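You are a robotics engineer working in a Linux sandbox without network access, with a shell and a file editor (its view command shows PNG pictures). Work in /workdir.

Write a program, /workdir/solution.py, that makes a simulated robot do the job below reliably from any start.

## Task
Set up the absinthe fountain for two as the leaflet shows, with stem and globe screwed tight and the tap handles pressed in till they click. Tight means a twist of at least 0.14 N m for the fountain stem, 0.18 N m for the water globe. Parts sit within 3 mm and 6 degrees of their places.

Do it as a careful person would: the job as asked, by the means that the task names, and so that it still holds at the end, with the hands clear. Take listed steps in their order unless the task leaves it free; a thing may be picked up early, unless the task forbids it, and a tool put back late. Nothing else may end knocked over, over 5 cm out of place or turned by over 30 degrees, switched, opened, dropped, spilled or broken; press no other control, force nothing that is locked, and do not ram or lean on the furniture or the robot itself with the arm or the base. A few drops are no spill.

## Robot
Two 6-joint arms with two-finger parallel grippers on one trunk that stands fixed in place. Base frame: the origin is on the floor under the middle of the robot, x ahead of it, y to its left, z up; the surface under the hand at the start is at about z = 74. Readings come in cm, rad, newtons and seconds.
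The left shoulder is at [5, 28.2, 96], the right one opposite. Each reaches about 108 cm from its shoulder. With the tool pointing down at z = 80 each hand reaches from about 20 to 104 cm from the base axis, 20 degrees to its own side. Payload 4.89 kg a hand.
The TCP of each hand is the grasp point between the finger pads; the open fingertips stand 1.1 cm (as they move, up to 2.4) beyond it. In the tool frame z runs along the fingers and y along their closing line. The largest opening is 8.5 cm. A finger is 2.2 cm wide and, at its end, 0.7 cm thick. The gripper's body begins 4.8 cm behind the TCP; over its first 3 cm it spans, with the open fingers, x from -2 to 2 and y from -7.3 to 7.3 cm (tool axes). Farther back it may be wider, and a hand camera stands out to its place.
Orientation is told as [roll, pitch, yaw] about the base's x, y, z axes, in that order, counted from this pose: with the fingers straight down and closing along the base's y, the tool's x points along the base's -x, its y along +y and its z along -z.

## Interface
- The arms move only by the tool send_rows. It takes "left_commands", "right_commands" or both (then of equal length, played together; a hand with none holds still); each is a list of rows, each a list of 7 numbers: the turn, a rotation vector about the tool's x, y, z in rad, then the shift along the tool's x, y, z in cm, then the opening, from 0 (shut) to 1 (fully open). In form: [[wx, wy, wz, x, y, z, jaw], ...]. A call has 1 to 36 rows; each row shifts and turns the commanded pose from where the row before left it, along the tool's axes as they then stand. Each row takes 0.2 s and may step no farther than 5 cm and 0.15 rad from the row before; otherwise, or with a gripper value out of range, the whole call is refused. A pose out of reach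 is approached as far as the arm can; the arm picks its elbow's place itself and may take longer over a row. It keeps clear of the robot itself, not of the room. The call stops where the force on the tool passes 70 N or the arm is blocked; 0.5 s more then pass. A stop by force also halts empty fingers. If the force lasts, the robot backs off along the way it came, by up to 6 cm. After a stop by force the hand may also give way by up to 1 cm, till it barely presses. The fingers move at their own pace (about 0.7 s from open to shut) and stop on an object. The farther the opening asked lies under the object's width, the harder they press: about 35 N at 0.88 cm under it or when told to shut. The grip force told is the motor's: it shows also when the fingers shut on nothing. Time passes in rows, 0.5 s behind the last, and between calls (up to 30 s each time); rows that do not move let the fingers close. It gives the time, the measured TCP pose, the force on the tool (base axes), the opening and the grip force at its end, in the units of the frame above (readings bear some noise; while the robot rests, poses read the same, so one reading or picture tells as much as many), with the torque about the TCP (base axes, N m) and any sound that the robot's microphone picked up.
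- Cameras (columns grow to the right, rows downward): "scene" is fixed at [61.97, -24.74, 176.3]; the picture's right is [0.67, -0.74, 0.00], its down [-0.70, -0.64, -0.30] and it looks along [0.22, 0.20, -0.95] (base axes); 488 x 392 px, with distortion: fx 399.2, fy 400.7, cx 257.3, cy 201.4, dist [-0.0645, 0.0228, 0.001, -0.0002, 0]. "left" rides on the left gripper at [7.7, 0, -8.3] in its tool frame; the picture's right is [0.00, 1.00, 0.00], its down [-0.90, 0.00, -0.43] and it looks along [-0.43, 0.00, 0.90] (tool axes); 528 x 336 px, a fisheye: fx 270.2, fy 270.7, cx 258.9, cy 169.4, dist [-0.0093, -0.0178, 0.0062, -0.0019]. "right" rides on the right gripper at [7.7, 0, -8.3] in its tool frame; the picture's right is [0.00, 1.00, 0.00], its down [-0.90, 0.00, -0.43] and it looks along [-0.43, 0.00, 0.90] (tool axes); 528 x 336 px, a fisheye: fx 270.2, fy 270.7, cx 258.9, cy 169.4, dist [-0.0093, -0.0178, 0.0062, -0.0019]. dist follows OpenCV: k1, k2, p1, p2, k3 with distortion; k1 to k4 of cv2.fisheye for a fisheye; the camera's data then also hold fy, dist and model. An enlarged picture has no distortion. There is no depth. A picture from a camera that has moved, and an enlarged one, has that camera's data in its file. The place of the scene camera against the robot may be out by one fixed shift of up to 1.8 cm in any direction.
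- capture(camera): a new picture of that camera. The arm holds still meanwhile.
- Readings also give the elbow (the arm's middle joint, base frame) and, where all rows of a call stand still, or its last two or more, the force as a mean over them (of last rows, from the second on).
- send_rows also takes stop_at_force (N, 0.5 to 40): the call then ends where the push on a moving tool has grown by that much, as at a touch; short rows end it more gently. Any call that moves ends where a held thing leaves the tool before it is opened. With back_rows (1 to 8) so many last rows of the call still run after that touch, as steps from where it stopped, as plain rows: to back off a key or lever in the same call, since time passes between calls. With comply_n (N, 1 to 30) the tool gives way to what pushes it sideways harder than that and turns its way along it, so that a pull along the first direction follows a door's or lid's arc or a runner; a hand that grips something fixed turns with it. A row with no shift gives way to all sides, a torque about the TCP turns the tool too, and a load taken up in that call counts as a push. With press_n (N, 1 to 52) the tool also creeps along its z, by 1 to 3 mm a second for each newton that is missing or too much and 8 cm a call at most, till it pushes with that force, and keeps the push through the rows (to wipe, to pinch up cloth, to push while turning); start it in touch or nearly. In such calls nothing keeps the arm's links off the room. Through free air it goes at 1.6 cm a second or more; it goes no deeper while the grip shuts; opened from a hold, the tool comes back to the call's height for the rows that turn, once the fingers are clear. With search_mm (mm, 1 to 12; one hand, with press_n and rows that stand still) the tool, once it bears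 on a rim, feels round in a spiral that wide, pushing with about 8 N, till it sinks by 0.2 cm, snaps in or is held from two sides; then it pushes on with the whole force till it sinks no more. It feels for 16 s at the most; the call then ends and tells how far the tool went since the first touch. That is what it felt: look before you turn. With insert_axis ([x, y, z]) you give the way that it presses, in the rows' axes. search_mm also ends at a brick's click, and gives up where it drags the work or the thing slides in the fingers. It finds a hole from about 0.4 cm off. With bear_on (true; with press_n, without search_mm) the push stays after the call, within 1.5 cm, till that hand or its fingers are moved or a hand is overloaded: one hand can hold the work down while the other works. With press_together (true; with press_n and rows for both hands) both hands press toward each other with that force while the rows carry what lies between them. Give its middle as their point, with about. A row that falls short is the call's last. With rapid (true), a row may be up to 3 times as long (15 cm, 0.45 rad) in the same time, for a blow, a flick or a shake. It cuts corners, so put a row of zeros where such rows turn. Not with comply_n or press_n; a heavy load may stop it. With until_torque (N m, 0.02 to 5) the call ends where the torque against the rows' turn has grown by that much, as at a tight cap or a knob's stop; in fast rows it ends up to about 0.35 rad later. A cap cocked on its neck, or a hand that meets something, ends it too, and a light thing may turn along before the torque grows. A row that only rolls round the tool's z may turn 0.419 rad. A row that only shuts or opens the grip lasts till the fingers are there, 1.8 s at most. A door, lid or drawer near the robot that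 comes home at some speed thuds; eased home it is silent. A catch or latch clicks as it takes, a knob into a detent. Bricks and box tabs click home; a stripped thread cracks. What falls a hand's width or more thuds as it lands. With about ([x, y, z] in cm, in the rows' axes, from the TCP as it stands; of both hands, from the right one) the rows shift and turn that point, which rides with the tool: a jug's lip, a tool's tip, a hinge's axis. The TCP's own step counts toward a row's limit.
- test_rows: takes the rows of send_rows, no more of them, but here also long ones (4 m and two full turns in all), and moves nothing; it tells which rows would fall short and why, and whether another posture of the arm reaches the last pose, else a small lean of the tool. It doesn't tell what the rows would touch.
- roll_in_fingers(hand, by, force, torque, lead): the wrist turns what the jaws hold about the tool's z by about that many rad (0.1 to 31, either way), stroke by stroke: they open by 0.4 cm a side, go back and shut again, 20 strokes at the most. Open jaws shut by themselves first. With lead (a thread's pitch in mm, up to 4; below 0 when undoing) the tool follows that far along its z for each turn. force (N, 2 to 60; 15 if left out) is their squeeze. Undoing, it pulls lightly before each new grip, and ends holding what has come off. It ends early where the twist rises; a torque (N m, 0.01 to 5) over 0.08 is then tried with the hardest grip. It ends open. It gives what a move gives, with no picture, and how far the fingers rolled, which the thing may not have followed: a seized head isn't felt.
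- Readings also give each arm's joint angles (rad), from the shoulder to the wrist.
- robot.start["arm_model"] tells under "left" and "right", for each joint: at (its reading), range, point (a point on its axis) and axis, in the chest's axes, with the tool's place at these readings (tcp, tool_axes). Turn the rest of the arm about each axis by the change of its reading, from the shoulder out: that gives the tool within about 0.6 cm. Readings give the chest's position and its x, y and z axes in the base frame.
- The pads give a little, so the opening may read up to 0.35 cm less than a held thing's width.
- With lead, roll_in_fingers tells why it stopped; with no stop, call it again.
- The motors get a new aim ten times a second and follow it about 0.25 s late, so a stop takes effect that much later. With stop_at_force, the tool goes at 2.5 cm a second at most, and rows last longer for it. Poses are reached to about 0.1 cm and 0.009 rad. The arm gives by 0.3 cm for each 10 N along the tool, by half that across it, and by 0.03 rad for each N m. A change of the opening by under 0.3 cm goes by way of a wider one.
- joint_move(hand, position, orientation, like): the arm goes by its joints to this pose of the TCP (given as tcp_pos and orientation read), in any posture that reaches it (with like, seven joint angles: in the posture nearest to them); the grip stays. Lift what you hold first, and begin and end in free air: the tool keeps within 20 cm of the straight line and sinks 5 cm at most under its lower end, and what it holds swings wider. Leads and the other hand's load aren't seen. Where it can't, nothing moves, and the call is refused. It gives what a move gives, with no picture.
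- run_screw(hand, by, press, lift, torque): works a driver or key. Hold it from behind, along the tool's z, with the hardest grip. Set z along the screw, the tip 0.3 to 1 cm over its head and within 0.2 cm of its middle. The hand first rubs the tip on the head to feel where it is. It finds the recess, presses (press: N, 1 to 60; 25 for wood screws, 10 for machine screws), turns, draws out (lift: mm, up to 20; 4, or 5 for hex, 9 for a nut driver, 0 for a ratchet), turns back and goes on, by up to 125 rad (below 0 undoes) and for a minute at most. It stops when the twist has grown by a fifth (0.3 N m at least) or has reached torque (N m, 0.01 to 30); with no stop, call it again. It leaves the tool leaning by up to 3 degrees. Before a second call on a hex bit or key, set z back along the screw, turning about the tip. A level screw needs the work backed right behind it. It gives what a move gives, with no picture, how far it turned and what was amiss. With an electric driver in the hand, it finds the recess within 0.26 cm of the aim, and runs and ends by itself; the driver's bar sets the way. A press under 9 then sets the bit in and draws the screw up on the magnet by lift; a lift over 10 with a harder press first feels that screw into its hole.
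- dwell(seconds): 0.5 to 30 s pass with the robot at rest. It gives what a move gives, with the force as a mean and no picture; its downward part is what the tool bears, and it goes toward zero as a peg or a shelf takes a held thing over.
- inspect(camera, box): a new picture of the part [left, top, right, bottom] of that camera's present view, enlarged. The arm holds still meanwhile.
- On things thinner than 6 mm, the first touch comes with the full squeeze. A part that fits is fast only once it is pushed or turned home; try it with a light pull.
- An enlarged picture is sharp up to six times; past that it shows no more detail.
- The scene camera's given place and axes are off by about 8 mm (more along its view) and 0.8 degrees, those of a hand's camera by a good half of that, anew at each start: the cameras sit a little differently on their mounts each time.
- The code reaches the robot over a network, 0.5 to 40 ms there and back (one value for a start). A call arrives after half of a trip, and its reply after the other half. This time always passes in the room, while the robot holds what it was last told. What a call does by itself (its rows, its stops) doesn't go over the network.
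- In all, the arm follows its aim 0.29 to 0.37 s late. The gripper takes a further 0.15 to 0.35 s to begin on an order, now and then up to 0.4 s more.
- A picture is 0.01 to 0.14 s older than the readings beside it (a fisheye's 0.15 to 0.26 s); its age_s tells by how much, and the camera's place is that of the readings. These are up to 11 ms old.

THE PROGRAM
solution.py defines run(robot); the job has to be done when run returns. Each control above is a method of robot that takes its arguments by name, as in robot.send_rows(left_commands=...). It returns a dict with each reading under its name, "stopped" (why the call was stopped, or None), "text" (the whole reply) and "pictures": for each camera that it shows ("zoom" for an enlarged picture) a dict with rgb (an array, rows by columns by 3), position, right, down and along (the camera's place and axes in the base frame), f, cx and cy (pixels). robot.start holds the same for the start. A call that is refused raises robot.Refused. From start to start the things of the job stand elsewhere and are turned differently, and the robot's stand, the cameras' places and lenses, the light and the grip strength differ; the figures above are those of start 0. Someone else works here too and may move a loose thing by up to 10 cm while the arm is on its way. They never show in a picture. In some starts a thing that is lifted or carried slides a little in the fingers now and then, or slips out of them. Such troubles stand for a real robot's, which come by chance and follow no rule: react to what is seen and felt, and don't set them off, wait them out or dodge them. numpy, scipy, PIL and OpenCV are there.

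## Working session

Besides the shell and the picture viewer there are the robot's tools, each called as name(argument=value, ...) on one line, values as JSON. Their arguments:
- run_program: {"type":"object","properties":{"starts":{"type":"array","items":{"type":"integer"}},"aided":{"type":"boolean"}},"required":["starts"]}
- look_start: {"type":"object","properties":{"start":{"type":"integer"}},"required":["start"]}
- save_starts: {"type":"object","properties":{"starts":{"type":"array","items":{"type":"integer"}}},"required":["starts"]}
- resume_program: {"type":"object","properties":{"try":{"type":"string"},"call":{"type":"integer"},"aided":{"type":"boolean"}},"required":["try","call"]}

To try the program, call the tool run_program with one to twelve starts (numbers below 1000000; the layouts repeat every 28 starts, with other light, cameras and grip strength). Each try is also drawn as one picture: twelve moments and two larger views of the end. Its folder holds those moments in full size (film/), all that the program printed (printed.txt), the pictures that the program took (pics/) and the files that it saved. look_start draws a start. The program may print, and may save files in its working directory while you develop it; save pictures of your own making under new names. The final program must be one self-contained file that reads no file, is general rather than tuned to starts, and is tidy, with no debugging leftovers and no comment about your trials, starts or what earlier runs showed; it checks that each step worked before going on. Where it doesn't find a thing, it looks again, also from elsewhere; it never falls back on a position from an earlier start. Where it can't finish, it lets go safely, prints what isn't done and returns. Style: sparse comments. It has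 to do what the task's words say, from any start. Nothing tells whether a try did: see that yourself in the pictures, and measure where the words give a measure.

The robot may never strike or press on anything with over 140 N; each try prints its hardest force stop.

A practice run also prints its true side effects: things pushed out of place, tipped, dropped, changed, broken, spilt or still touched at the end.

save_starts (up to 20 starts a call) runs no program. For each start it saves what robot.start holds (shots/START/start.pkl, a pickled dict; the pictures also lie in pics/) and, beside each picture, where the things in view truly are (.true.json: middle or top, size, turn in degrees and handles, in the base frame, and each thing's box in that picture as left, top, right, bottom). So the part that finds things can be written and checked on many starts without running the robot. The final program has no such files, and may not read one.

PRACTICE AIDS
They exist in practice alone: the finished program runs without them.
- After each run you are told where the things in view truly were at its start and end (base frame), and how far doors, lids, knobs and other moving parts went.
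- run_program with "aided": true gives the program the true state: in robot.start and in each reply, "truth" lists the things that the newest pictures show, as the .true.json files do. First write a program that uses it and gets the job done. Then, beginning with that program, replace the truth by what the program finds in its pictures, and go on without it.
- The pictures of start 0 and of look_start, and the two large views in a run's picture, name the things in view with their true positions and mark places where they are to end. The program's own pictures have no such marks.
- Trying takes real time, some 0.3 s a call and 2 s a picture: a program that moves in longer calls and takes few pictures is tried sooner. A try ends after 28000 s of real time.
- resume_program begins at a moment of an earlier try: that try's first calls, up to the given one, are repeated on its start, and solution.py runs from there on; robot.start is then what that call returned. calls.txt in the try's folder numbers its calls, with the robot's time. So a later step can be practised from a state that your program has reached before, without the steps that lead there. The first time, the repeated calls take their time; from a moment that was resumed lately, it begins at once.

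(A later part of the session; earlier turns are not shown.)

```bash
cd /workdir; cat src/g_vision.py
```

```text
# ---------------------------------------------------------------- finding things and measuring their poses

def find_table(views):
    origin, side = vec(-30, -120), 240
    grid = np.dstack([*(np.indices((side, side)) + origin[:, None, None]), np.full((side, side), TABLE_Z)])
    blue, seen = np.zeros((2, side, side))
    for view in views:
        at, shows = view.pixels(view.project(grid))
        shows &= (grid - view.T[:3, 3]) @ view.T[:3, 2] > 5
        seen += shows
        blue += shows & view.layer(table_blue).ravel()[at]
    votes = np.where(blue > 0.3 * seen, 1, -0.3 * (seen > 0)).astype(np.float32)
    best = -np.inf, None
    for yaw in np.radians(np.arange(-130, 50)):
        R, c = rot_z(yaw)[:2, :2], vec(side, side) / 2
        M = np.c_[R[::-1, ::-1], c - R[::-1, ::-1] @ c]
        upright = cv2.warpAffine(votes, M, (side, side), flags=cv2.INTER_LINEAR | cv2.WARP_INVERSE_MAP)
        score = cv2.GaussianBlur(cv2.blur(upright, tuple(int(n) + 1 for n in TABLE_SIZE[::-1])), (0, 0), 1)
        if score.max() > best[0]:
            p = R @ (np.unravel_index(score.argmax(), score.shape) - c) + c + origin
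            best = score.max(), pose((*p, TABLE_Z), rot_z(yaw))
    return best[1] if best[0] > 0.35 else None


def resting(shape, tilt=(0, 0, 0), z=TABLE_Z):
    """The shape tilted and set down at height z, with its middle over the origin."""
    R = rot(tilt)
    return pose((*-(R @ shape.middle)[:2], z - (shape.skin @ R[2]).min()), R)


def sketch(shape, key):
    if key not in shape.sketches:
        azimuth, rise = key % 24 * math.pi / 12, (key // 24 - 5.5) * math.pi / 12
        P, D = shape.edges(shape.middle + 45 * (math.cos(rise) * heading(azimuth) + math.sin(rise) * UP))
        P, D = (P, D) if len(P) else (shape.middle[None], UP[None])
        pick = np.linspace(0, len(P) - 1, 56).astype(int)
        shape.sketches[key] = np.stack([P[pick], P[pick] + 0.1 * D[pick]]).reshape(-1, 3).astype(np.float32)
    return shape.sketches[key]


def edge_score(views, shape, R, p, slop):
    """How well the pictures' edges agree with the shape at each of many poses."""
    total, count = np.zeros(len(p)), np.full(len(p), 30.0)
    for view in views:
        eye = np.einsum("nji,nj->ni", R, view.T[:3, 3] - p) - shape.middle
        rise = np.clip(np.arcsin(unit(eye)[:, 2]) * 12 / math.pi + 6, 0, 11).astype(int)
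        keys, which = np.unique(np.round(np.arctan2(eye[:, 1], eye[:, 0]) * 12 / math.pi).astype(int) % 24 + 24 * rise,
                                return_inverse=True)
        sketches = np.array([sketch(shape, k) for k in keys])
        maps = view.layer(edge_maps, int(np.clip(round(slop * view.scale(p.mean(0))), 1, 12)))
        for k in range(0, len(p), 1500):
            part, C = slice(k, k + 1500), view.T[:3, :3]
            Q = sketches[which[part]] @ (R[part].transpose(0, 2, 1) @ C) + ((p[part] - view.T[:3, 3]) @ C)[:, None]
            uv, ahead = np.split(view.lens(Q), 2, 1)
            at, shows = view.pixels(uv)
            across = np.round(np.arctan2((uv - ahead)[..., 0], (ahead - uv)[..., 1]) * 8 / math.pi).astype(int) % 8
            total[part] += (maps[at, across] * shows).sum(1)
            count[part] += shows.sum(1)
    return total / count / 70


def covered(views, P, slop):
    """Whether hardly any picture shows bare table through the points."""
    through, seen = np.zeros((2, len(P)), int)
    for view in views:
        at, shows = view.pixels(view.project(P))
        through += shows & view.layer(bare_table, 1 + int(slop * view.scale(P.mean(0))))[at]
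        seen += shows
    return through <= 0.15 * seen


def well_seen(world, views, P):
    """Whether some picture shows the points steeply enough and with the table behind them."""
    seen = np.zeros(len(P), bool)
    for view in views:
        eye = view.T[:3, 3]
        behind = eye + (P - eye) * (eye[2] - TABLE_Z) / np.maximum(eye[2] - P[:, 2:], 0.1)
        seen |= view.pixels(view.project(P))[1] & (world.from_rim(behind) > 1.5) & (unit(eye - P)[:, 2] > 0.55)
    return seen


def candidates(world, views, kind, rest, cells, step, count, yaws=None):
    """The likeliest poses of a shape that rests over one of the cells, with their scores."""
    shape = SHAPES[kind]
    skin = apply(rest, shape.skin)
    upright = abs(rest[2, 2]) > 0.999
    reach = np.hypot(skin[:, 0], skin[:, 1]).max()
    if yaws is None:
        span = 2 * math.pi / (max(shape.turns, 1) if upright else 1)
        yaws = [0.0] if upright and not shape.turns else np.arange(0, span, min(1.2 * step / reach, 0.4))
    outer = skin[spread(skin, 12)]
    probes, slop = (apply(rest, shape.core), 0.8 + step / 2) if shape.core else (outer, 0.4 * step)
    anchors = cells + UP * min(apply(rest, shape.middle)[2], skin[:, 2].min() + 2.5)
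    cells = cells[covered(views, anchors, 1.5 if shape.core else step) & well_seen(world, views, anchors)]
    turns = np.array([rot_z(a) for a in yaws])
    cell, turn = (a.ravel() for a in np.indices((len(cells), len(yaws))))
    misses = np.zeros(len(cell))
    for k, point in enumerate(probes):
        if len(cell):
            misses = misses + ~covered(views, cells[cell] + (turns @ point)[turn], slop)
            keep = misses <= 0.15 * k + 0.5
            cell, turn, misses = cell[keep], turn[keep], misses[keep]
    for point in [*outer, apply(rest, shape.middle)]:
        if len(cell):
            P = cells[cell] + (turns @ point)[turn]
            keep = world.distance(P, np.full(len(P), 0.1), floor=False) > -0.1 - step / 2
            keep &= world.from_rim(P) > (-0.4 if world.one("base") else -3)
            cell, turn = cell[keep], turn[keep]
    if not len(cell):
        return []
    p, R = cells[cell], turns[turn]
    origin, R = p + R @ rest[:3, 3], R @ rest[:3, :3]
    score = edge_score(views, shape, R, origin, 0.6 * step)
    found = []
    while len(found) < count and score.max() > 0.1:
        k = score.argmax()
        found.append((score[k], pose(origin[k], R[k])))
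        alike = np.einsum("nij,ij->n", R, R[k]) > (1 if shape.turns < 2 and len(yaws) > 1 else -9)
        score[(np.linalg.norm(p - p[k], axis=1) < 0.4 * reach + 2 * step) & alike] = 0
    return found


def spread(P, count):
    """The numbers of some points that lie far apart."""
    chosen, far = [], np.linalg.norm(P - P.mean(0), axis=1)
    for _ in range(count):
        chosen.append(far.argmax())
        gap = np.linalg.norm(P - P[chosen[-1]], axis=1)
        far = np.minimum(far, gap) if len(chosen) > 1 else gap
    return chosen


def table_cells(world, step, centre=None, reach=0.0):
    """A grid over the part of the table that is not behind the leaflet."""
    P = apply(world.table, np.mgrid[-35:35:step, -53:53:step, 0:1].reshape(3, -1).T) * [1, 1, 0]
    keep = world.from_rim(P) > 0.5
    if centre is not None:
        keep &= np.linalg.norm(P[:, :2] - centre[:2], axis=1) < reach
    for leaflet in world.all("leaflet"):
        Q = apply(inv(leaflet.T), P)
        keep &= (Q[:, 1] < -0.5) | (np.abs(Q[:, 0]) > 22 + 0.15 * Q[:, 1])
    return P[keep]


def outline(world, view, thing):
    """The thing's edge points that this picture shows, in the thing's frame."""
    eye = view.T[:3, 3]
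    step = max(0.5 * thing.shape.step, 3 / view.scale(thing.middle()))
    P, D = thing.shape.edges(apply(inv(thing.T), eye), step)
    W = apply(thing.T, P)
    shows = view.pixels(view.project(W), np.linalg.norm(W - eye, axis=1))[1] & ((W - eye) @ view.T[:3, 2] > 1)
    P, D, W = P[shows], D[shows], W[shows]
    way = unit(eye - thing.middle())
    for blocker in world.things:
        ahead = (blocker.middle() - thing.middle()) @ way
        aside = norm(blocker.middle() - thing.middle() - max(ahead, 0) * way)
        if blocker is not thing and aside < blocker.shape.radius + thing.shape.radius and len(W):
            ways = np.arange(max(0.25, ahead - blocker.shape.radius - thing.shape.radius),
                             ahead + blocker.shape.radius + thing.shape.radius, 0.25 + 0.03 * blocker.shape.radius)
            probes = (W[:, None] + unit(eye - W)[:, None] * ways[:, None]).reshape(-1, 3)
            shows = (blocker.distance(probes, 0.05).reshape(len(W), -1) > 0).all(1)
            P, D, W = P[shows], D[shows], W[shows]
    return P, D


def match_edges(view, P, D, width):
    """For edge points: the way to the picture's edge in cm, how sure that is, and its gradient by the point."""
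    Q = (P - view.T[:3, 3]) @ view.T[:3, :3]
    uv = view.lens(Q)
    J = np.stack([view.lens(Q + 0.01 * e) - uv for e in np.eye(3)], -1) / 0.01
    t = np.einsum("nij,nj->ni", J, D @ view.T[:3, :3])
    scale = view.scale(P.mean(0))
    facing = np.linalg.norm(t, axis=1) > 0.15 * scale
    t = unit(t + 1e-9)
    n = t[:, ::-1] * [1, -1]
    sigma = max(width * scale, 1.0)
    blur = 0.8 * 2 ** int(np.clip(math.log2(sigma / 2.2), 0, 3))
    half = math.ceil(2.5 * sigma / blur) + 2
    offsets, sides = np.arange(-half, half + 1) * blur, vec(-2, 0, 2) * blur
    at = uv[:, None, None] + t[:, None, None] * sides[:, None, None] + n[:, None, None] * offsets[:, None]
    at = at.reshape(len(P), -1, 2).astype(np.float32)
    L = cv2.remap(view.layer(smooth, blur), at, None, cv2.INTER_LINEAR, borderMode=cv2.BORDER_REPLICATE)
    L = L.reshape(len(P), 3, -1, 3) / LEVELS
    across = np.linalg.norm((L[:, :, 2:] - L[:, :, :-2]).mean(1), axis=-1) / 3.46
    lengthwise = np.linalg.norm(L[:, 2, 1:-1] - L[:, 0, 1:-1], axis=-1) / 6.93
    a, b, c = across[:, :-2], across[:, 1:-1], across[:, 2:]
    d = offsets[2:-2] + blur * 0.5 * (a - c) / np.minimum(a - 2 * b + c, -1e-6)
    clear = np.maximum(b - 1.5 * lengthwise[:, 1:-1] - 0.006, 0) * ((b >= a) & (b >= c))
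    clear = clear / (clear + 0.025)
    k = np.arange(len(P)), (clear * np.exp(-0.5 * np.minimum((d / sigma) ** 2, 50))).argmax(1)
    sure = clear[k] * facing * view.pixels(uv, np.linalg.norm(Q, axis=1))[1]
    return np.where(sure > 0, d[k], 0) / scale, sure, np.einsum("ni,nij->nj", n, J) / scale, Q, sigma / scale


def narrowing(widest, finest=0.035):
    return [*np.geomspace(widest, finest, 2 + int(2.2 * math.log(widest / finest))), finest]


def edge_terms(view, thing, edges, width):
    """Weighted misses of a thing's edges, with their gradients by the camera's and the thing's small moves."""
    P = apply(thing.T, edges[0])
    miss, sure, g, Q, width = match_edges(view, P, edges[1] @ thing.T[:3, :3].T, width)
    noise = math.hypot(0.6 * width, 0.0015 * norm(thing.middle() - view.T[:3, 3]))
    weight = np.sqrt(sure / (1 + (miss / (1.2 * width)) ** 2) * min(1, 30 / len(P)))[:, None] / noise
    support = (sure * np.exp(-0.5 * (miss / (1.5 * width)) ** 2)).sum()
    return weight[:, 0] * miss, -weight * np.c_[g, np.cross(Q, g)], weight * (g @ view.T[:3, :3].T), P, support


def fit(world, views, thing, freedom, widest, frame=None):
    """Moves the thing onto its edges. freedom: how far it may shift and turn along and about the frame's axes.
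    Returns the share of its edges that the pictures bear out."""
    frame = pose(thing.middle()) if frame is None else frame
    start, x, share = thing.T, np.zeros(6), 0.0
    for k, width in enumerate(narrowing(widest)):
        if k in (0, 3):
            seen = [(view, edges) for view in views for edges in [outline(world, view, thing)] if len(edges[0]) > 5]
        A = np.diag(1 / np.square(freedom))
        b, support, count = -A @ x, 0.0, 10
        for view, edges in seen:
            miss, _, g, P, borne = edge_terms(view, thing, edges, width)
            J = np.c_[g @ frame[:3, :3], np.cross(P - frame[:3, 3], g) @ frame[:3, :3]]
            A, b, support, count = A + J.T @ J, b + J.T @ miss, support + borne, count + len(P)
        x, share = x + np.linalg.solve(A, b), support / count
        thing.T = frame @ pose(x[:3], rot(x[3:])) @ inv(frame) @ start
    return share


def measure(world, views, thing, freedom, frame=None, widest=0.3, swings=()):
    """Like fit, but where the match is poor it also starts from poses round the expected one.
    swings: turns about the frame's y to start from as well."""
    frame = pose(thing.middle()) if frame is None else frame
    strides = np.where(freedom > [0.25] * 3 + [0.1] * 3, [2 * widest] * 3 + [0.2] * 3, 0)
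    if thing.shape.turns == 0 and tilt_of(inv(frame) @ thing.T) < 0.2:
        strides[5] = 0
    axes = np.diag(strides)[strides > 0]
    diagonals = [a + sign * b for a, b in itertools.combinations(axes[:2], 2) for sign in (1, -1)]
    swings = np.outer(swings, np.eye(6)[4])
    start, best = thing.T, (0.0, 0.0, thing.T)
    for x in [np.zeros(6), *[sign * x for x in [*axes, *diagonals, *swings] for sign in (1, -1)]]:
        thing.T = frame @ pose(x[:3], rot(x[3:])) @ inv(frame) @ start
        share = fit(world, views, thing, freedom, widest, frame)
        if share > FAINT and share - 0.07 * x.any() > best[0]:
            best = share - 0.07 * x.any(), share, thing.T
        if share > PLAIN:
            break
    thing.T = best[2]
    return best[1]


FAINT, CLEAR, PLAIN = 0.23, 0.31, 0.5
FLAT, LYING = vec(3, 3, 0.02, 0.002, 0.002, 0.5), vec(3, 3, 0.1, 0.03, 0.03, 0.5)
LEANING = vec(1, 1, 1, 0.4, 0.4, 0.4)


def leaning(world, views, guess):
    """The best match near a guess among poses of any tilt and height, with its score."""
    rng, shape, count = np.random.default_rng(0), guess.shape, 6000
    R, middle = guess.T[None, :3, :3], guess.middle()[None]
    outer, floors = shape.skin[spread(shape.skin, 14)] - shape.middle, [t for t in world.things if t.kind in FLOORS]
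    for reach in (1.0, 0.5, 0.25):
        k = rng.integers(len(R), size=count)
        R = Rotation.from_rotvec(rng.normal(0, 2.2 * reach ** 1.5 / shape.radius, (count, 3))).as_matrix() @ R[k]
        middle = middle[k] + rng.normal(0, 0.6 * reach, (count, 3))
        P = (middle[:, None] + outer @ R.transpose(0, 2, 1)).reshape(-1, 3)
        depth = -world.but(floor=TABLE_Z).distance(P, np.zeros(len(P)), floors).reshape(count, -1).min(1)
        sunk = depth > 0.3 * reach
        score = edge_score(views, shape, R, middle - R @ shape.middle, 0.4 * reach) - sunk
        best = np.argsort(-score)[:60]
        R, middle = R[best], middle[best]
    things = [Thing(guess.kind, pose(middle[k] - R[k] @ shape.middle, R[k])) for k in range(0, 12, 3)]
    scores = [0.65 * fit(world, views, thing, LEANING, 0.25) + 0.35 * score.max() - 0.05 for thing in things]
    return max(scores), things[np.argmax(scores)]


def calibrate(world, views, things, widest):
    """Fits the hand cameras' mounts, the scene camera's pose and the things' places to each other."""
    cameras = sorted({view.camera for view in views})
    spans = [vec(1.5, 1.5, 1.5, 0.02, 0.02, 0.02) if c == "scene" else vec(0.6, 0.6, 0.8, 0.012, 0.012, 0.012)
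             for c in cameras]
    freedom = np.concatenate(spans + [FLAT] * len(things))
    x, starts = np.zeros(len(freedom)), [thing.T for thing in things]
    for k, view in enumerate(next(v for v in views if v.camera == c) for c in cameras):
        D = inv(view.told) @ view.T if view.tool is None else inv(MOUNT) @ world.arms[view.camera].mount
        x[6 * k:6 * k + 6] = *D[:3, 3], *rotvec(D[:3, :3])
    for k, width in enumerate(np.repeat(narrowing(widest), 2)):
        if k in (0, 6):
            seen = [(view, j, edges) for view in views for j, thing in enumerate(things)
                    for edges in [outline(world, view, thing)] if len(edges[0]) > 5]
        A = np.diag(1 / freedom ** 2)
        b = -A @ x
        for view, j, edges in seen:
            miss, by_camera, g, P, _ = edge_terms(view, things[j], edges, width)
            J = np.c_[by_camera, g, np.cross(P - things[j].T[:3, 3], g)]
            columns = np.r_[6 * cameras.index(view.camera) + np.arange(6), 6 * (len(cameras) + j) + np.arange(6)]
            A[np.ix_(columns, columns)] += J.T @ J
            b[columns] += J.T @ miss
        x = x + np.linalg.solve(A, b)
        moves = [pose(part[:3], rot(part[3:])) for part in x.reshape(-1, 6)]
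        for view in views:
            D = moves[cameras.index(view.camera)]
            if view.tool is None:
                view.T = view.told @ D
            else:
                world.arms[view.camera].mount = MOUNT @ D
                view.T = view.tool @ MOUNT @ D
        for thing, T, D in zip(things, starts, moves[len(cameras):]):
            thing.T = pose(T[:3, 3] + D[:3, 3], D[:3, :3] @ T[:3, :3])
```

```bash
cd /workdir; cat src/h_survey.py
```

```text
# ---------------------------------------------------------------- looking round

RAISED = TABLE_Z + 1.2
STANDS, ON_STAND = (0, 0, TABLE_Z), (0, 0, RAISED)
# The grid step for a search; the tilts about x and y and heights at which a thing is laid out; those it may fall into.
RESTS = {
    "board": (1, [STANDS], []),
    "drying block": (0.7, [STANDS], []),
    "basket": (0.5, [STANDS], [(82, 0, TABLE_Z), (180, 0, TABLE_Z)]),
    "lid": (0.5, [STANDS], [(127, 0, TABLE_Z)]),
    "stem": (0.5, [ON_STAND, STANDS], [(90, 0, TABLE_Z)]),
    "glass": (0.5, [STANDS], [(88, 0, TABLE_Z)]),
    "spoon": (0.6, [ON_STAND], [STANDS]),
    "spoon rest": (0.7, [STANDS], []),
    "bar": (0.5, [STANDS], [(90, 0, TABLE_Z), (180, 0, TABLE_Z)]),
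    "globe": (1, [STANDS, ON_STAND, (54, 0, TABLE_Z), (71, 0, TABLE_Z)], []),
    "sugar": (0.4, [STANDS], []),
    "handle": (0.4, [STANDS], [(106, 0, TABLE_Z), (0, 68, TABLE_Z)]),
}
PAIRS = ("glass", "spoon", "sugar", "handle")
FURNITURE = ("board", "drying block", "spoon rest")


def home(hand):
    return pose((41, 23.5 * side_of(hand), 124), tool_axes(-0.42 * side_of(hand), 0.45))


def go_home(rig, hands=HANDS):
    away = [hand for hand in hands if norm(rig.arms[hand].T[:3, 3] - home(hand)[:3, 3]) > 1]
    away.sort(key=lambda hand: rig.arms[hand].T[0, 3])
    for hand in [hand for hand in away if not rig.reach(hand, home(hand), rig.world)]:
        rig.travel(hand, home(hand))
    for arm in (rig.arms[hand] for hand in hands):
        if arm.opening < FULL_OPENING:
            rig.jaws(arm.hand, FULL_OPENING)


def vantage(rig, world, hand, target, ranges, dip, eyes=(), skip=()):
    """Takes a hand to where its camera looks down at a point by about dip, and from another side than the eyes."""
    poses, q = world.viewpoints(hand, target, ranges, skip, range(-8, 90, 12))
    sight = target - (poses @ MOUNT)[:, :3, 3]
    far = np.linalg.norm(sight, axis=1)
    cost = far / 30 + 2 * np.abs(sight[:, 2] / far + math.sin(dip)) + 0.3 * np.abs(q - rig.arms[hand].joints()).max(1)
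    if len(eyes) and len(poses):
        cost -= 2.5 * np.linalg.norm(np.cross(unit(sight)[:, None], unit(target - eyes)), axis=-1).min(1)
    return any(rig.reach(hand, poses[k], world.but(arms_apart=1.5)) for k in np.argsort(cost)[:12:3])


def freedom_of(thing):
    return LYING if thing.lies() else FLAT


def on_floors(world, cells):
    """The cells, each raised to the plate or board that it lies over."""
    for floor in (thing for thing in world.things if thing.kind in FLOORS):
        plate = floor.shape.solids[0]
        over = polygon_distance(apply(inv(floor.T), cells), plate.corners) < 0
        cells = cells + np.outer(over, plate.z1 * UP)
    return cells


def find(world, views, kind, step, rests, count, centre=None, reach=0.0, yaws=None):
    """Likely things of a kind with how well they match, the best first."""
    shape, cells, rough = SHAPES[kind], table_cells(world, step, centre, reach), []
    views = [view.without(world.things) for view in views]
    for x, y, z in rests:
        spots = on_floors(world, cells) if centre is not None and z == TABLE_Z else cells
        rough += candidates(world, views, kind, resting(shape, (rad(x), rad(y), 0), z), spots, step, count, yaws)
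    found = []
    for score, T in sorted(rough, key=lambda c: -c[0])[:count + len(rests) - 1]:
        thing = Thing(kind, T)
        found.append((0.65 * fit(world, views, thing, freedom_of(thing), 0.6 * step) + 0.35 * score, thing))
    return sorted(found, key=lambda f: -f[0])


def sweep(rig, x, y):
    """Both hands go to mirrored places high over the table and take a picture."""
    rig.follow({hand: between(arm.aim, pose((x, y * side_of(hand), 111), TOOL_DOWN), 3.5, 0.1)
                for hand, arm in rig.arms.items()}, still=3)
    return [rig.capture(hand) for hand in HANDS]


def lay_out(rig, views):
    """Finds the table, the leaflet and the base."""
    world = rig.world
    world.things, world.table = [], find_table(views + [rig.capture("scene")])
    if world.table is None:
        return False
    yaws = yaw_of(world.table) + np.radians(np.arange(-125, -54, 5))
    for kind, step, turns in (("leaflet", 2, yaws), ("base", 1.2, None)):
        world.things += [thing for score, thing in find(world, views, kind, step, [STANDS], 2, yaws=turns)[:1]
                         if score > FAINT]
    return len(world.things) == 2


def calibrate_on_base(rig, views):
    """Both cameras look at the base from several sides. Returns their wide pictures."""
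    world, base = rig.world.but(floor=TABLE_Z + 20), rig.world.one("base")
    calibrate(world, views, [base], 0.8)
    wide, close = [], []
    for hand in HANDS:
        poses, q = world.viewpoints(hand, base.middle(), (30, 35, 40), [base], rolls=(-50, 0, 50))
        order = np.argsort(np.abs(q - rig.arms[hand].joints()).max(1))
        order = order[np.abs(q[order, 5]) < 2]
        poses, q = poses[order], q[order]
        if not len(poses):
            raise Trouble(f"the {hand} hand cannot get near the base")
        for n, k in enumerate(sorted(spread(poses[:, :3, :3].reshape(-1, 9), 4), key=lambda k: q[k, 5])):
            if rig.reach(hand, poses[k], world):
                close.append(rig.zoom(hand, base.skin()))
                if n in (0, 3):
                    wide.append(rig.capture(hand))
        if not rig.reach(hand, home(hand), world):
            raise Trouble(f"there is no free way for the {hand} arm")
    for view in views:
        view.layers.clear()
    calibrate(world, views + wide + close, [base], 0.6)
    return wide


def list_parts(world, views):
    table = Thing("table", world.table)
    if fit(world, views, table, FLAT, 2.0) > FAINT:
        world.table = table.T
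    for kind, (step, rests, _) in RESTS.items():
        wanted, doubtful = 2 if kind in PAIRS else 1, []
        for score, thing in find(world, views, kind, step, rests, wanted + 2):
            alone = all(twin.distance(thing.skin(), 0.3).min() > 0.25 for twin in world.all(kind))
            if alone and score < CLEAR:
                doubtful.append(thing.middle())
            elif alone and len(world.all(kind)) < wanted:
                world.things.append(thing)
        if kind not in FURNITURE:
            world.missing += [(kind, hint) for hint in [*doubtful, None, None][:wanted - len(world.all(kind))]]


def survey(rig):
    world = rig.world
    rig.follow({hand: between(arm.aim, pose((*arm.T[:2, 3], 111), TOOL_DOWN), 3, 0.1)
                for hand, arm in rig.arms.items()}, still=0)
    views = sweep(rig, 64, 15) + sweep(rig, 84, 24) + sweep(rig, 44, 22)
    if not lay_out(rig, views):
        views += sweep(rig, 54, 30) + sweep(rig, 74, 14) + sweep(rig, 44, 26)
        if not lay_out(rig, views):
            raise Trouble("the table with the base and the leaflet was not found")
    list_parts(world, views + calibrate_on_base(rig, views))


def views_of(rig, world, target, ranges, dip, count, shoot):
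    """Pictures of a point from several sides, by the nearer hand first."""
    views = []
    for hand in sorted(HANDS, key=lambda hand: norm(arm_foot(hand) - target)):
        if len(views) < count:
            for _ in range(2):
                if vantage(rig, world, hand, target, ranges, dip, np.array([view.T[:3, 3] for view in views])):
                    views.append(shoot(hand))
            rig.reach(hand, home(hand), world)
    return views


def guesses(world, views, kind, centre):
    """How a stray thing may stand, lie or lean near a point: lists of guesses, one for each likely place."""
    step, rests, fallen = RESTS[kind]
    found = find(world, views, kind, step, rests + fallen, 3, centre, 24)
    if found and found[0][0] < 0.4:
        views = [view.without(world.things) for view in views]
        found += [leaning(world, views, thing) for _, thing in found]
    things = [thing for _, thing in sorted(found, key=lambda f: -f[0])]
    while things:
        near = [t for t in things if norm(t.middle() - things[0].middle()) < t.shape.radius / 2 + 1]
        things = [t for t in things if t not in near]
        yield near[:5]


def overlap(thing, others):
    """How deep a thing reaches into the table or into the others."""
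    skin = thing.skin()
    return -min(skin[:, 2].min() - TABLE_Z, *[t.distance(skin, 0.1).min() for t in others], 0)


def matches(world, views, guess):
    """The guess fitted to close pictures, as resting and as leaning on something, with the shares."""
    resting_thing, leaning_thing = copy.copy(guess), copy.copy(guess)
    return [(measure(world, views, resting_thing, freedom_of(guess)), resting_thing),
            (fit(world, views, leaning_thing, LEANING, 0.4) - 0.05, leaning_thing)]


def confirm(rig, world, things):
    """Looks closely at the place of some guesses; returns the one that is borne out, if any."""
    skin = np.vstack([thing.skin() for thing in things])
    views = views_of(rig, world, things[0].middle(), (24, 32, 42), 0.8, 2, lambda hand: rig.zoom(hand, skin))
    if not views:
        return None
    if things[0].kind == "bar":
        things = things + [Thing("bar", turned(t.T, math.pi * t.T[:3, 0], t.middle())) for t in things[:2]]
    found = [match for guess in things for match in matches(world, views, guess)]
    share, thing = max(found, key=lambda f: f[0])
    if 0.15 < share < 0.42:
        found += matches(world, views, leaning(world, [view.without(world.things) for view in views], thing)[1])
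    fixed = [t for t in world.things if t.placed or t.kind not in RESTS]
    found = [(share - 0.1 * (overlap(thing, world.things) > 0.4), thing) for share, thing in found
             if overlap(thing, fixed) < 0.4]
    return max([(CLEAR, None), *found], key=lambda f: f[0])[1]


def search(rig, kind, last):
    """Looks for a thing round where it was last seen, then all over the table."""
    world = rig.world.but(floor=TABLE_Z + SHAPES[kind].box[1, 2] + 1.5)
    areas = list(apply(world.table, [(x, y, 0) for x in (-17, 17) for y in (0, 32, -32)]))
    if last is not None:
        areas = [vec(*last[:2], TABLE_Z), *sorted(areas, key=lambda area: norm(area - last))]
    for dip, centre in itertools.product((1.2, 0.8), areas):
        views = views_of(rig, world, centre, (34, 42, 54), dip, 4, rig.capture)
        for things in itertools.islice(guesses(world, views, kind, centre), 3) if views else ():
            thing = confirm(rig, world, things)
            if thing is not None:
                return thing
    raise Missing(f"the {kind} was not found")


def carry_along(world, before):
    """The parts on the base have moved as it has."""
    base = world.one("base")
    for thing in world.standing():
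        if thing.placed:
            thing.T = base.T @ inv(before) @ thing.T


def check_base(rig, wide):
    """Follows the base where the work, or somebody else, has shifted it."""
    world, base = rig.world, rig.world.one("base")
    views, before = [rig.zoom(hand, base.skin()) for hand in HANDS], base.T
    level = base.T = pose((*before[:2, 3], TABLE_Z), rot_z(yaw_of(before)))
    share = measure(world, views, base, FLAT, widest=0.5)
    if share < 1.5 * FAINT:
        others = world.but(things=[t for t in world.things if t is not base and not t.placed])
        for _, found in find(others, wide, "base", 1.2, [STANDS], 2, base.middle(), 14):
            better = fit(others, views, found, FLAT, 0.5)
            if better > share:
                share, base.T = better, found.T
    if np.abs(base.skin() - apply(level, base.shape.skin)).max() < 0.2:
        base.T = level
    carry_along(world, before)


def is_gone(thing, views):
    """Whether the bare table shows through the place where the thing is taken to be."""
    core = thing.shape.core
    probes = apply(thing.T, core) if core else thing.skin()[spread(thing.skin(), 12)]
    return covered(views, probes, 0.8 if core else 0.3).mean() < 0.35
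```

```bash
cd /workdir; cat src/i_plan.py
```

```text
# ---------------------------------------------------------------- choosing grips

class Hold:
    """Where the pads take a thing: the contact's place and width, and how far past it the pads end.
    down: the pitch along which that is measured; flush: the pads are first lowered onto what it lies on;
    rough: the width is only a bound; frame: the axes, within the thing's own, in which all this is given."""

    def __init__(self, z, width, reach, x=0.0, azimuths=(0,), pitches=(0, 12, *range(22, 87, 8)), squeeze=1.0,
                 play=1.0, liked=35, merit=0.0, down=0, flush=False, rough=False, frame=pose()):
        self.point, self.width, self.flush, self.rough = apply(frame, (x, 0, z)), width, flush, rough
        self.shut, self.open = 0 if rough else max(width - squeeze, 0), min(width + 2 * play, FULL_OPENING)
        self.least = 0.3 if rough else max(self.shut + 0.14, width - 0.45)
        tip = fingertip(width)
        pad = np.mgrid[-1.1:1.1:23j, 0:0:1j, tip - 3.75:tip:76j].reshape(3, -1).T
        self.grips = []
        for azimuth, pitch, roll in itertools.product(azimuths, pitches, (0, math.pi)):
            R = tool_axes(rad(azimuth), rad(pitch), roll)
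            depth = pad @ R.T @ tool_axes(rad(azimuth), rad(down))[:, 2]
            contact = pad[np.abs(depth.max() - depth - reach) < 0.05].mean(0)
            self.grips.append((self, frame @ pose((x, 0, z) - R @ contact, R), merit - 0.02 * abs(pitch - liked)))


HOLDS = {
    "stem": [Hold(13.2, 2.3, 1.6, play=1.3)],
    "bar": [Hold(1.25, 3.6, 1.0, azimuths=range(-36, 37, 18), play=0.8)],
    "handle": [Hold(3.1, 0.6, 0.85, play=0.9, liked=25, merit=0.5), Hold(3.1, 2.54, 0.85, azimuths=(90,), play=0.7)],
    "globe": [Hold(12.6, 5.8, 1.0, pitches=range(14, 105, 8), play=1.35)],
    "basket": [Hold(3.5, 5.8, 0.75, squeeze=0.6, liked=20)],
    "lid": [Hold(3.15, 1.8, 0.95, squeeze=0.7, play=0.8, liked=25)],
    "glass": [Hold(10.2, 5.7, 1.3, squeeze=0.6, play=1.4, liked=50)],
    "spoon": [Hold(0.1, 0.95, 0.8, x=2.4, azimuths=(0, 180), play=0.7, merit=0.3),
              Hold(0.1, 3.4, 0.8, x=-6.3, play=0.6),
              Hold(0.25, 0.95, 0.1, x=2.4, azimuths=(0, 180), play=0.7, merit=-3, flush=True),
              Hold(0.25, 3.4, 0.1, x=-5.6, play=0.6, merit=-3, flush=True)],
    "sugar": [Hold(0.95, 1.6, 0.7, squeeze=0.4, play=0.7)],
}
# Further holds for a part that has toppled.
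FALLEN_HOLDS = {
    "bar": [Hold(0, 1.0, 0.7, x=3.4, azimuths=(0, 180), pitches=(0, 12, 24), play=0.8, liked=0,
                 frame=pose((0, 0, 1.32), rot([a, 0, 0]))) for a in (math.pi / 2, -math.pi / 2)],
    "handle": [Hold(3.0, 2.54, 0.35, azimuths=(90,), pitches=range(60, 115, 9), down=106, play=0.7),
               Hold(3.1, 0.6, 0.85, pitches=range(32, 100, 9), down=68, play=0.9)],
    "globe": [Hold(0.85, 3.2, 0.9, pitches=range(94, 150, 9), down=180, liked=110, merit=-3)],
}
# Heights over a part's place: where it starts to enter, and where it is let go.
ENTRY = {"stem": HUB_STUD, "bar": STEM_STUD, "handle": PIN, "globe": STEM_STUD - BAR_Z, "basket": BASKET_DEPTH,
         "lid": LID_PLUG}
RELEASE = {"basket": 0.45, "spoon": 0.08, "sugar": 0.08}
LIFT, HOVER = 2.5, 1.5
# Tilts and heights at which a toppled part may be let go: it comes to stand from them, or at least onto its side.
RIGHTING = {"stem": [(0, 0), (0, 0.8)], "glass": [(0, 0), (0, 0.8)], "bar": [(35, 0), (45, 0), (55, 0)],
            "basket": [(0, 0), (20, 0), (82, 0)], "lid": [(0, 0), (25, 0), (40, 0)]}
# The twist that counts as tight, and that aimed at: more on the stem, or it would turn on with the globe.
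TWIST = {"stem": (0.14, 0.33), "globe": (0.18, 0.255)}
TURN = math.pi / 12


def grips_on(thing):
    holds = HOLDS[thing.kind] + (FALLEN_HOLDS.get(thing.kind, []) if thing.lies() else [])
    return [grip for hold in holds for grip in hold.grips]


def rough_holds(thing, whim):
    """Holds from above across a part, however it lies; the narrowest and most central ones first."""
    skin, azimuths = thing.skin(), np.radians(np.arange(0, 180, 1.5))
    centre, across = skin.mean(0), arm_plane(azimuths)[1]
    spans = across @ (skin - centre).T
    widths, rng = np.ptp(spans, axis=1), np.random.default_rng(round(100 * whim))
    ways = itertools.product(np.roll(range(len(widths)), -widths.argmin())[::10], (0, 0.27, -0.27))
    for k, aside in sorted(ways, key=lambda way: widths[way[0]] + 8 * abs(way[1]) + whim * rng.normal()):
        frame = inv(thing.T) @ pose(centre + across[k] * (spans[k].max() - widths[k] / 2), rot_z(azimuths[k]))
        reach = min(centre[2] - skin[:, 2].min() - 0.15, 1.3)
        if widths[k] < 6.5 and reach > 0.4:
            yield Hold(0, widths[k], reach + fingertip(widths[k]) - fingertip(0.7 * widths[k]),
                       aside * thing.shape.radius, (0, 180), range(5, 76, 10), play=0.5, rough=True, frame=frame)


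def lift_of(thing):
    """A long thing that lies sags between the pads, and is lifted higher."""
    return 7.0 if thing.lies() and thing.kind in TWIST else LIFT


def alike(T, shape):
    """The poses in which the shape looks as it does at T."""
    count = shape.turns or 24
    return np.array([T @ pose(R=rot_z(2 * math.pi * k / count)) for k in range(count)])


def aligned(T, reference, shape):
    """Of the poses that look like T, the one nearest the reference."""
    a = yaw_of(inv(T) @ reference)
    return T @ pose(R=rot_z(a - wrap(a, 2 * math.pi / shape.turns) if shape.turns else a))


def room_along(world, hand, poses, ways, opening, near, skip=()):
    """The slack at five points of straight ways that start at the poses; negative where the arm cannot follow."""
    T = np.repeat(poses[:, None], 5, 1)
    T[..., :3, 3] += np.reshape(ways, (-1, 1, 3)) * vec(0, 0.15, 0.35, 0.6, 1)[:, None]
    q = joints_for(hand, T).reshape(len(poses), 5, 6)
    free = (joint_room(q).min(1) > 0.02 + 0.15 * world.margin) & (np.abs(np.diff(q, axis=1)).max((1, 2)) < 0.5)
    room = np.full((len(poses), 5), -99.0)
    for k in np.array_split(np.flatnonzero(free), 1 + free.sum() // 60) if free.any() else ():
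        room[k] = world.slack(hand, q[k].reshape(-1, 6), opening, skip, near=near).reshape(-1, 5)
    return room


def ways_out(world, hand, tools, opening, near):
    """For tool poses at a thing: the best way to draw the open fingers off it, and the slack on that way."""
    back, each = -tools[:, :3, 2], np.arange(len(tools))
    ways = 7 * unit([back, back + UP, back * [1, 1, 0] + 0.25 * UP])
    rooms = np.array([room_along(world, hand, tools, way, opening, near) for way in ways])
    best = (rooms[..., 1:].min(-1) + vec(0.1, 0, 0)[:, None]).argmax(0)
    return ways[best, each], rooms[best, each].min(-1)


class Stances:
    """For each hand, grip and like pose of a thing: how good the arm's stance is, and its way out.
    start: where given, only the hands and grips count that can take the thing from those stances."""

    def __init__(self, world, thing, T, rise, grips=None, start=None):
        self.grips = start.grips if start else grips or grips_on(thing)
        self.merits = np.array([[merit] for _, _, merit in self.grips])
        self.poses, self.rise = alike(T, thing.shape), rise
        self.tools = np.array([self.poses @ G for _, G, _ in self.grips])
        self.score = np.full((2, *self.tools.shape[:2]), -np.inf)
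        self.way_out = np.zeros((*self.score.shape, 3))
        actual, thing.T = thing.T, T
        near, holds = world.touching(thing), dict.fromkeys(hold for hold, _, _ in self.grips)
        for (h, hand), hold in itertools.product(enumerate(HANDS), holds):
            q = joints_for(hand, self.tools).reshape(*self.tools.shape[:2], 6)
            usable = joint_room(q) > 0.04 + 0.2 * world.margin
            if start:
                usable &= np.isfinite(start.score[h]).any(-1, keepdims=True)
            g, k = np.nonzero(usable & np.array([[grip[0] is hold] for grip in self.grips]))
            held = room_along(world, hand, self.tools[g, k], rise * UP, hold.width, near, [thing]).min(1)
            g, k, held = (a[held > world.margin] for a in (g, k, held))
            self.way_out[h, g, k], room = ways_out(world, hand, self.tools[g, k], hold.open, near)
            room = np.minimum(held, room)
            ease = np.minimum(room, 2) + 2 * np.minimum(joint_room(q[g, k]), 0.55)
            self.score[h, g, k] = np.where(room > world.margin, ease, -np.inf)
        thing.T = actual

    def any(self):
        return np.isfinite(self.score).any()

    def arcs(self):
        """For a round thing: over how many turns, clockwise from each, the grip stays good."""
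        good = np.isfinite(self.score)
        return np.cumprod([np.roll(good, n, -1) for n in range(1, 10)], 0).sum(0) * good

    def worth(self, twisting):
        worth, arcs = self.score + self.merits, self.arcs()
        return np.where((arcs >= 3) & (self.merits > -2), worth + 0.45 * arcs, -np.inf) if twisting else worth

    def rule_out(self, h, g, k):
        """Drops a stance and those close to it."""
        self.score[h, np.einsum("gkij,ij->gk", self.tools[..., :3, :3], self.tools[g, k, :3, :3]) > 2.8] = -np.inf


class Plan:
    """One grip (the thing's pose in the tool frame) from the thing's pose at the start to a goal."""

    def __init__(self, thing, start, end, h, g, j, k):
        self.thing, self.hand, self.hold, self.grip = thing, HANDS[h], start.grips[g][0], inv(start.grips[g][1])
        self.start, self.goal, self.way_in, self.final = start.poses[j], end.poses[k], start.way_out[h, g, j], False


def any_of(plans):
    return next(filter(None, plans), None)


def best_plan(world, thing, start, end, whim, twisting=False):
    """The best grip that suits both ends and has free ways. whim: how much chance may add to a grip's worth."""
    luck = whim * np.random.default_rng(round(100 * whim)).normal(size=(*start.score.shape[:2], 1))
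    for _ in range(8):
        total = end.worth(twisting) + luck + (0 if end is start else start.score.max(-1, keepdims=True))
        if not np.isfinite(total.max()):
            break
        h, g, k = np.unravel_index(total.argmax(), total.shape)
        j = k if end is start else start.score[h, g].argmax()
        plan = Plan(thing, start, end, h, g, j, k)
        hand, grasp, load = plan.hand, start.tools[g, j], apply(plan.grip, thing.shape.skin)
        lifted, arrival = shifted(grasp, start.rise * UP), shifted(end.tools[g, k], end.rise * UP)
        if world.route(hand, world.arms[hand].T, shifted(grasp, plan.way_in), plan.hold.open) is None:
            start.rule_out(h, g, j)
        elif end is not start and world.route(hand, lifted, arrival, plan.hold.width, load, [thing]) is None:
            end.rule_out(h, g, k)
        else:
            return plan
    return None


def free_spots(world, thing, count):
    """Places on the table with room round them, between the arms and near the thing."""
    cells = table_cells(world, 3) + TABLE_Z * UP
    others = [t for t in world.standing() if t is not thing]
    gap = world.distance(cells + UP, np.full(len(cells), 15.0), others, floor=False)
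    gap = np.minimum(gap, world.from_rim(cells)) - np.ptp(thing.shape.box[:, 0]) / 2
    merit = np.minimum(gap, 6) - 0.08 * np.linalg.norm(cells[:, :2] - (62, 0), axis=1)
    merit = np.where(gap > 1.5, merit - 0.03 * np.linalg.norm(cells - thing.middle(), axis=1), -np.inf)
    for _ in range(count):
        if np.isfinite(merit.max()):
            spot = cells[merit.argmax()]
            merit[np.linalg.norm(cells - spot, axis=1) < 13] = -np.inf
            yield spot


def plan_aside(world, thing, start, onward, whim, later):
    """A grip that stands the thing on a free spot, from which one of the onward grips can take it later."""
    for spot in free_spots(world, thing, 4) if start.any() else ():
        for first in range(0, 24 // len(start.poses), 2):
            T = pose(spot, rot_z(first * TURN))
            if np.isfinite(Stances(later, thing, T, LIFT).score + onward).any():
                plan = best_plan(world, thing, start, Stances(world, thing, T, LIFT, start=start), whim)
                if plan is not None:
                    return plan
    return None


def plan_laid(world, thing, start, R, height, whim):
    """A grip that sets the thing on a free spot, tilted as R is and, if it can, with its top toward a hand."""
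    hands = [hand for hand, score in zip(HANDS, start.score) if np.isfinite(score).any()]
    top = R[:, 2] if abs(R[2, 2]) < 0.97 else R[:, 0]
    for spot, lean, hand in itertools.product(free_spots(world, thing, 3), (math.pi, 2.2, -2.2, 1.4, -1.4, 0), hands):
        way = spot - arm_foot(hand)
        turn = rot_z(math.atan2(way[1], way[0]) + lean - math.atan2(top[1], top[0]))
        T = shifted(resting(thing.shape, rotvec(turn @ R), height), spot)
        plan = best_plan(world, thing, start, Stances(world, thing, T, LIFT, start=start), whim)
        if plan is not None:
            return plan
    return None


def righted(thing, hold):
    """Attitudes and heights to which a turn about the hold's closing line brings a thing nearer to standing."""
    R, tilt, across = thing.T[:3, :3], tilt_of(thing.T), (thing.T @ hold.grips[0][1])[:3, 1]
    if not thing.lies():
        return [(R, 0.0), (R, 0.8)]
    axes = [axis for axis in (across, -across) if np.cross(R[:, 2], UP) @ axis > -0.1 and abs(axis @ R[:, 2]) < 0.15]
    return [(rot((tilt - rad(left)) * axis) @ R, height) for left, height in RIGHTING.get(thing.kind, [])
            for axis in axes if rad(left) < tilt - 0.7]


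def plan_rough(world, thing, whim):
    """A rough grip that takes a fallen part to a free spot: nearer to standing or, failing that, as it lies."""
    turned_only = None
    for hold in rough_holds(thing, whim):
        start = Stances(world, thing, thing.T, lift_of(thing), hold.grips)
        plan = any_of(plan_laid(world, thing, start, R, height, whim) for R, height in righted(thing, hold))
        if plan is not None:
            return plan
        if thing.lies():
            turned_only = turned_only or plan_laid(world, thing, start, thing.T[:3, :3], 0.0, whim)
    return turned_only


def plan_move(world, thing, goal, whim=0.0):
    """A grip that takes the thing to its goal, or else to a spot from which another grip does."""
    twisting = thing.kind in TWIST
    start = Stances(world, thing, thing.T, lift_of(thing))
    end = Stances(world, thing, shifted(goal, RELEASE.get(thing.kind, 0) * UP), ENTRY.get(thing.kind, 0) + HOVER)
    plan = best_plan(world, thing, start, end, whim, twisting)
    if plan is not None:
        plan.final = True
    elif start.any() and np.isfinite(end.worth(twisting)).any():
        plan = plan_aside(world, thing, start, end.worth(twisting).max(-1, keepdims=True), whim, world)
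        if plan is None and thing.lies():
            plan = plan_laid(world, thing, start, thing.T[:3, :3], 0.0, whim)
    return plan


def plan_again(world, thing, whim):
    """A grip on a part that sits on its place."""
    stances = Stances(world, thing, thing.T, 0.0)
    return best_plan(world, thing, stances, stances, whim, thing.kind in TWIST)


def best_turn(world, arm, goal, rise):
    """Of the poses that look like the goal, the one to which the hand best brings its load as it sits."""
    stances = Stances(world, arm.load, goal, rise, [(arm.plan.hold, inv(arm.grip), 0.0)])
    worth = (stances.score + 0.2 * stances.arcs())[HANDS.index(arm.hand), 0]
    if not np.isfinite(worth).any():
        raise Trouble(f"the {arm.load.kind} cannot be put down as it sits in the fingers")
    return stances.poses[np.argmax(worth - [0.5 * angle_between(T, arm.T) for T in stances.tools[0]])]


def free_arc(world, arm, axis):
    """How far the hand can turn its load clockwise about an upright axis, with the fingers shut or open."""
    poses = np.array([turned(arm.T, -k * TURN * UP, axis) for k in range(10)])
    near, hold = world.touching(arm.load), arm.plan.hold
    free = np.r_[True, np.abs(np.diff(joints_for(arm.hand, poses), axis=0)).max(1) < 0.7]
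    for opening in (hold.width, hold.open):
        free &= room_along(world, arm.hand, poses, -0.6 * UP, opening, near, [arm.load]).min(1) > world.margin / 2
    return TURN * np.cumprod(free[1:]).sum()
```

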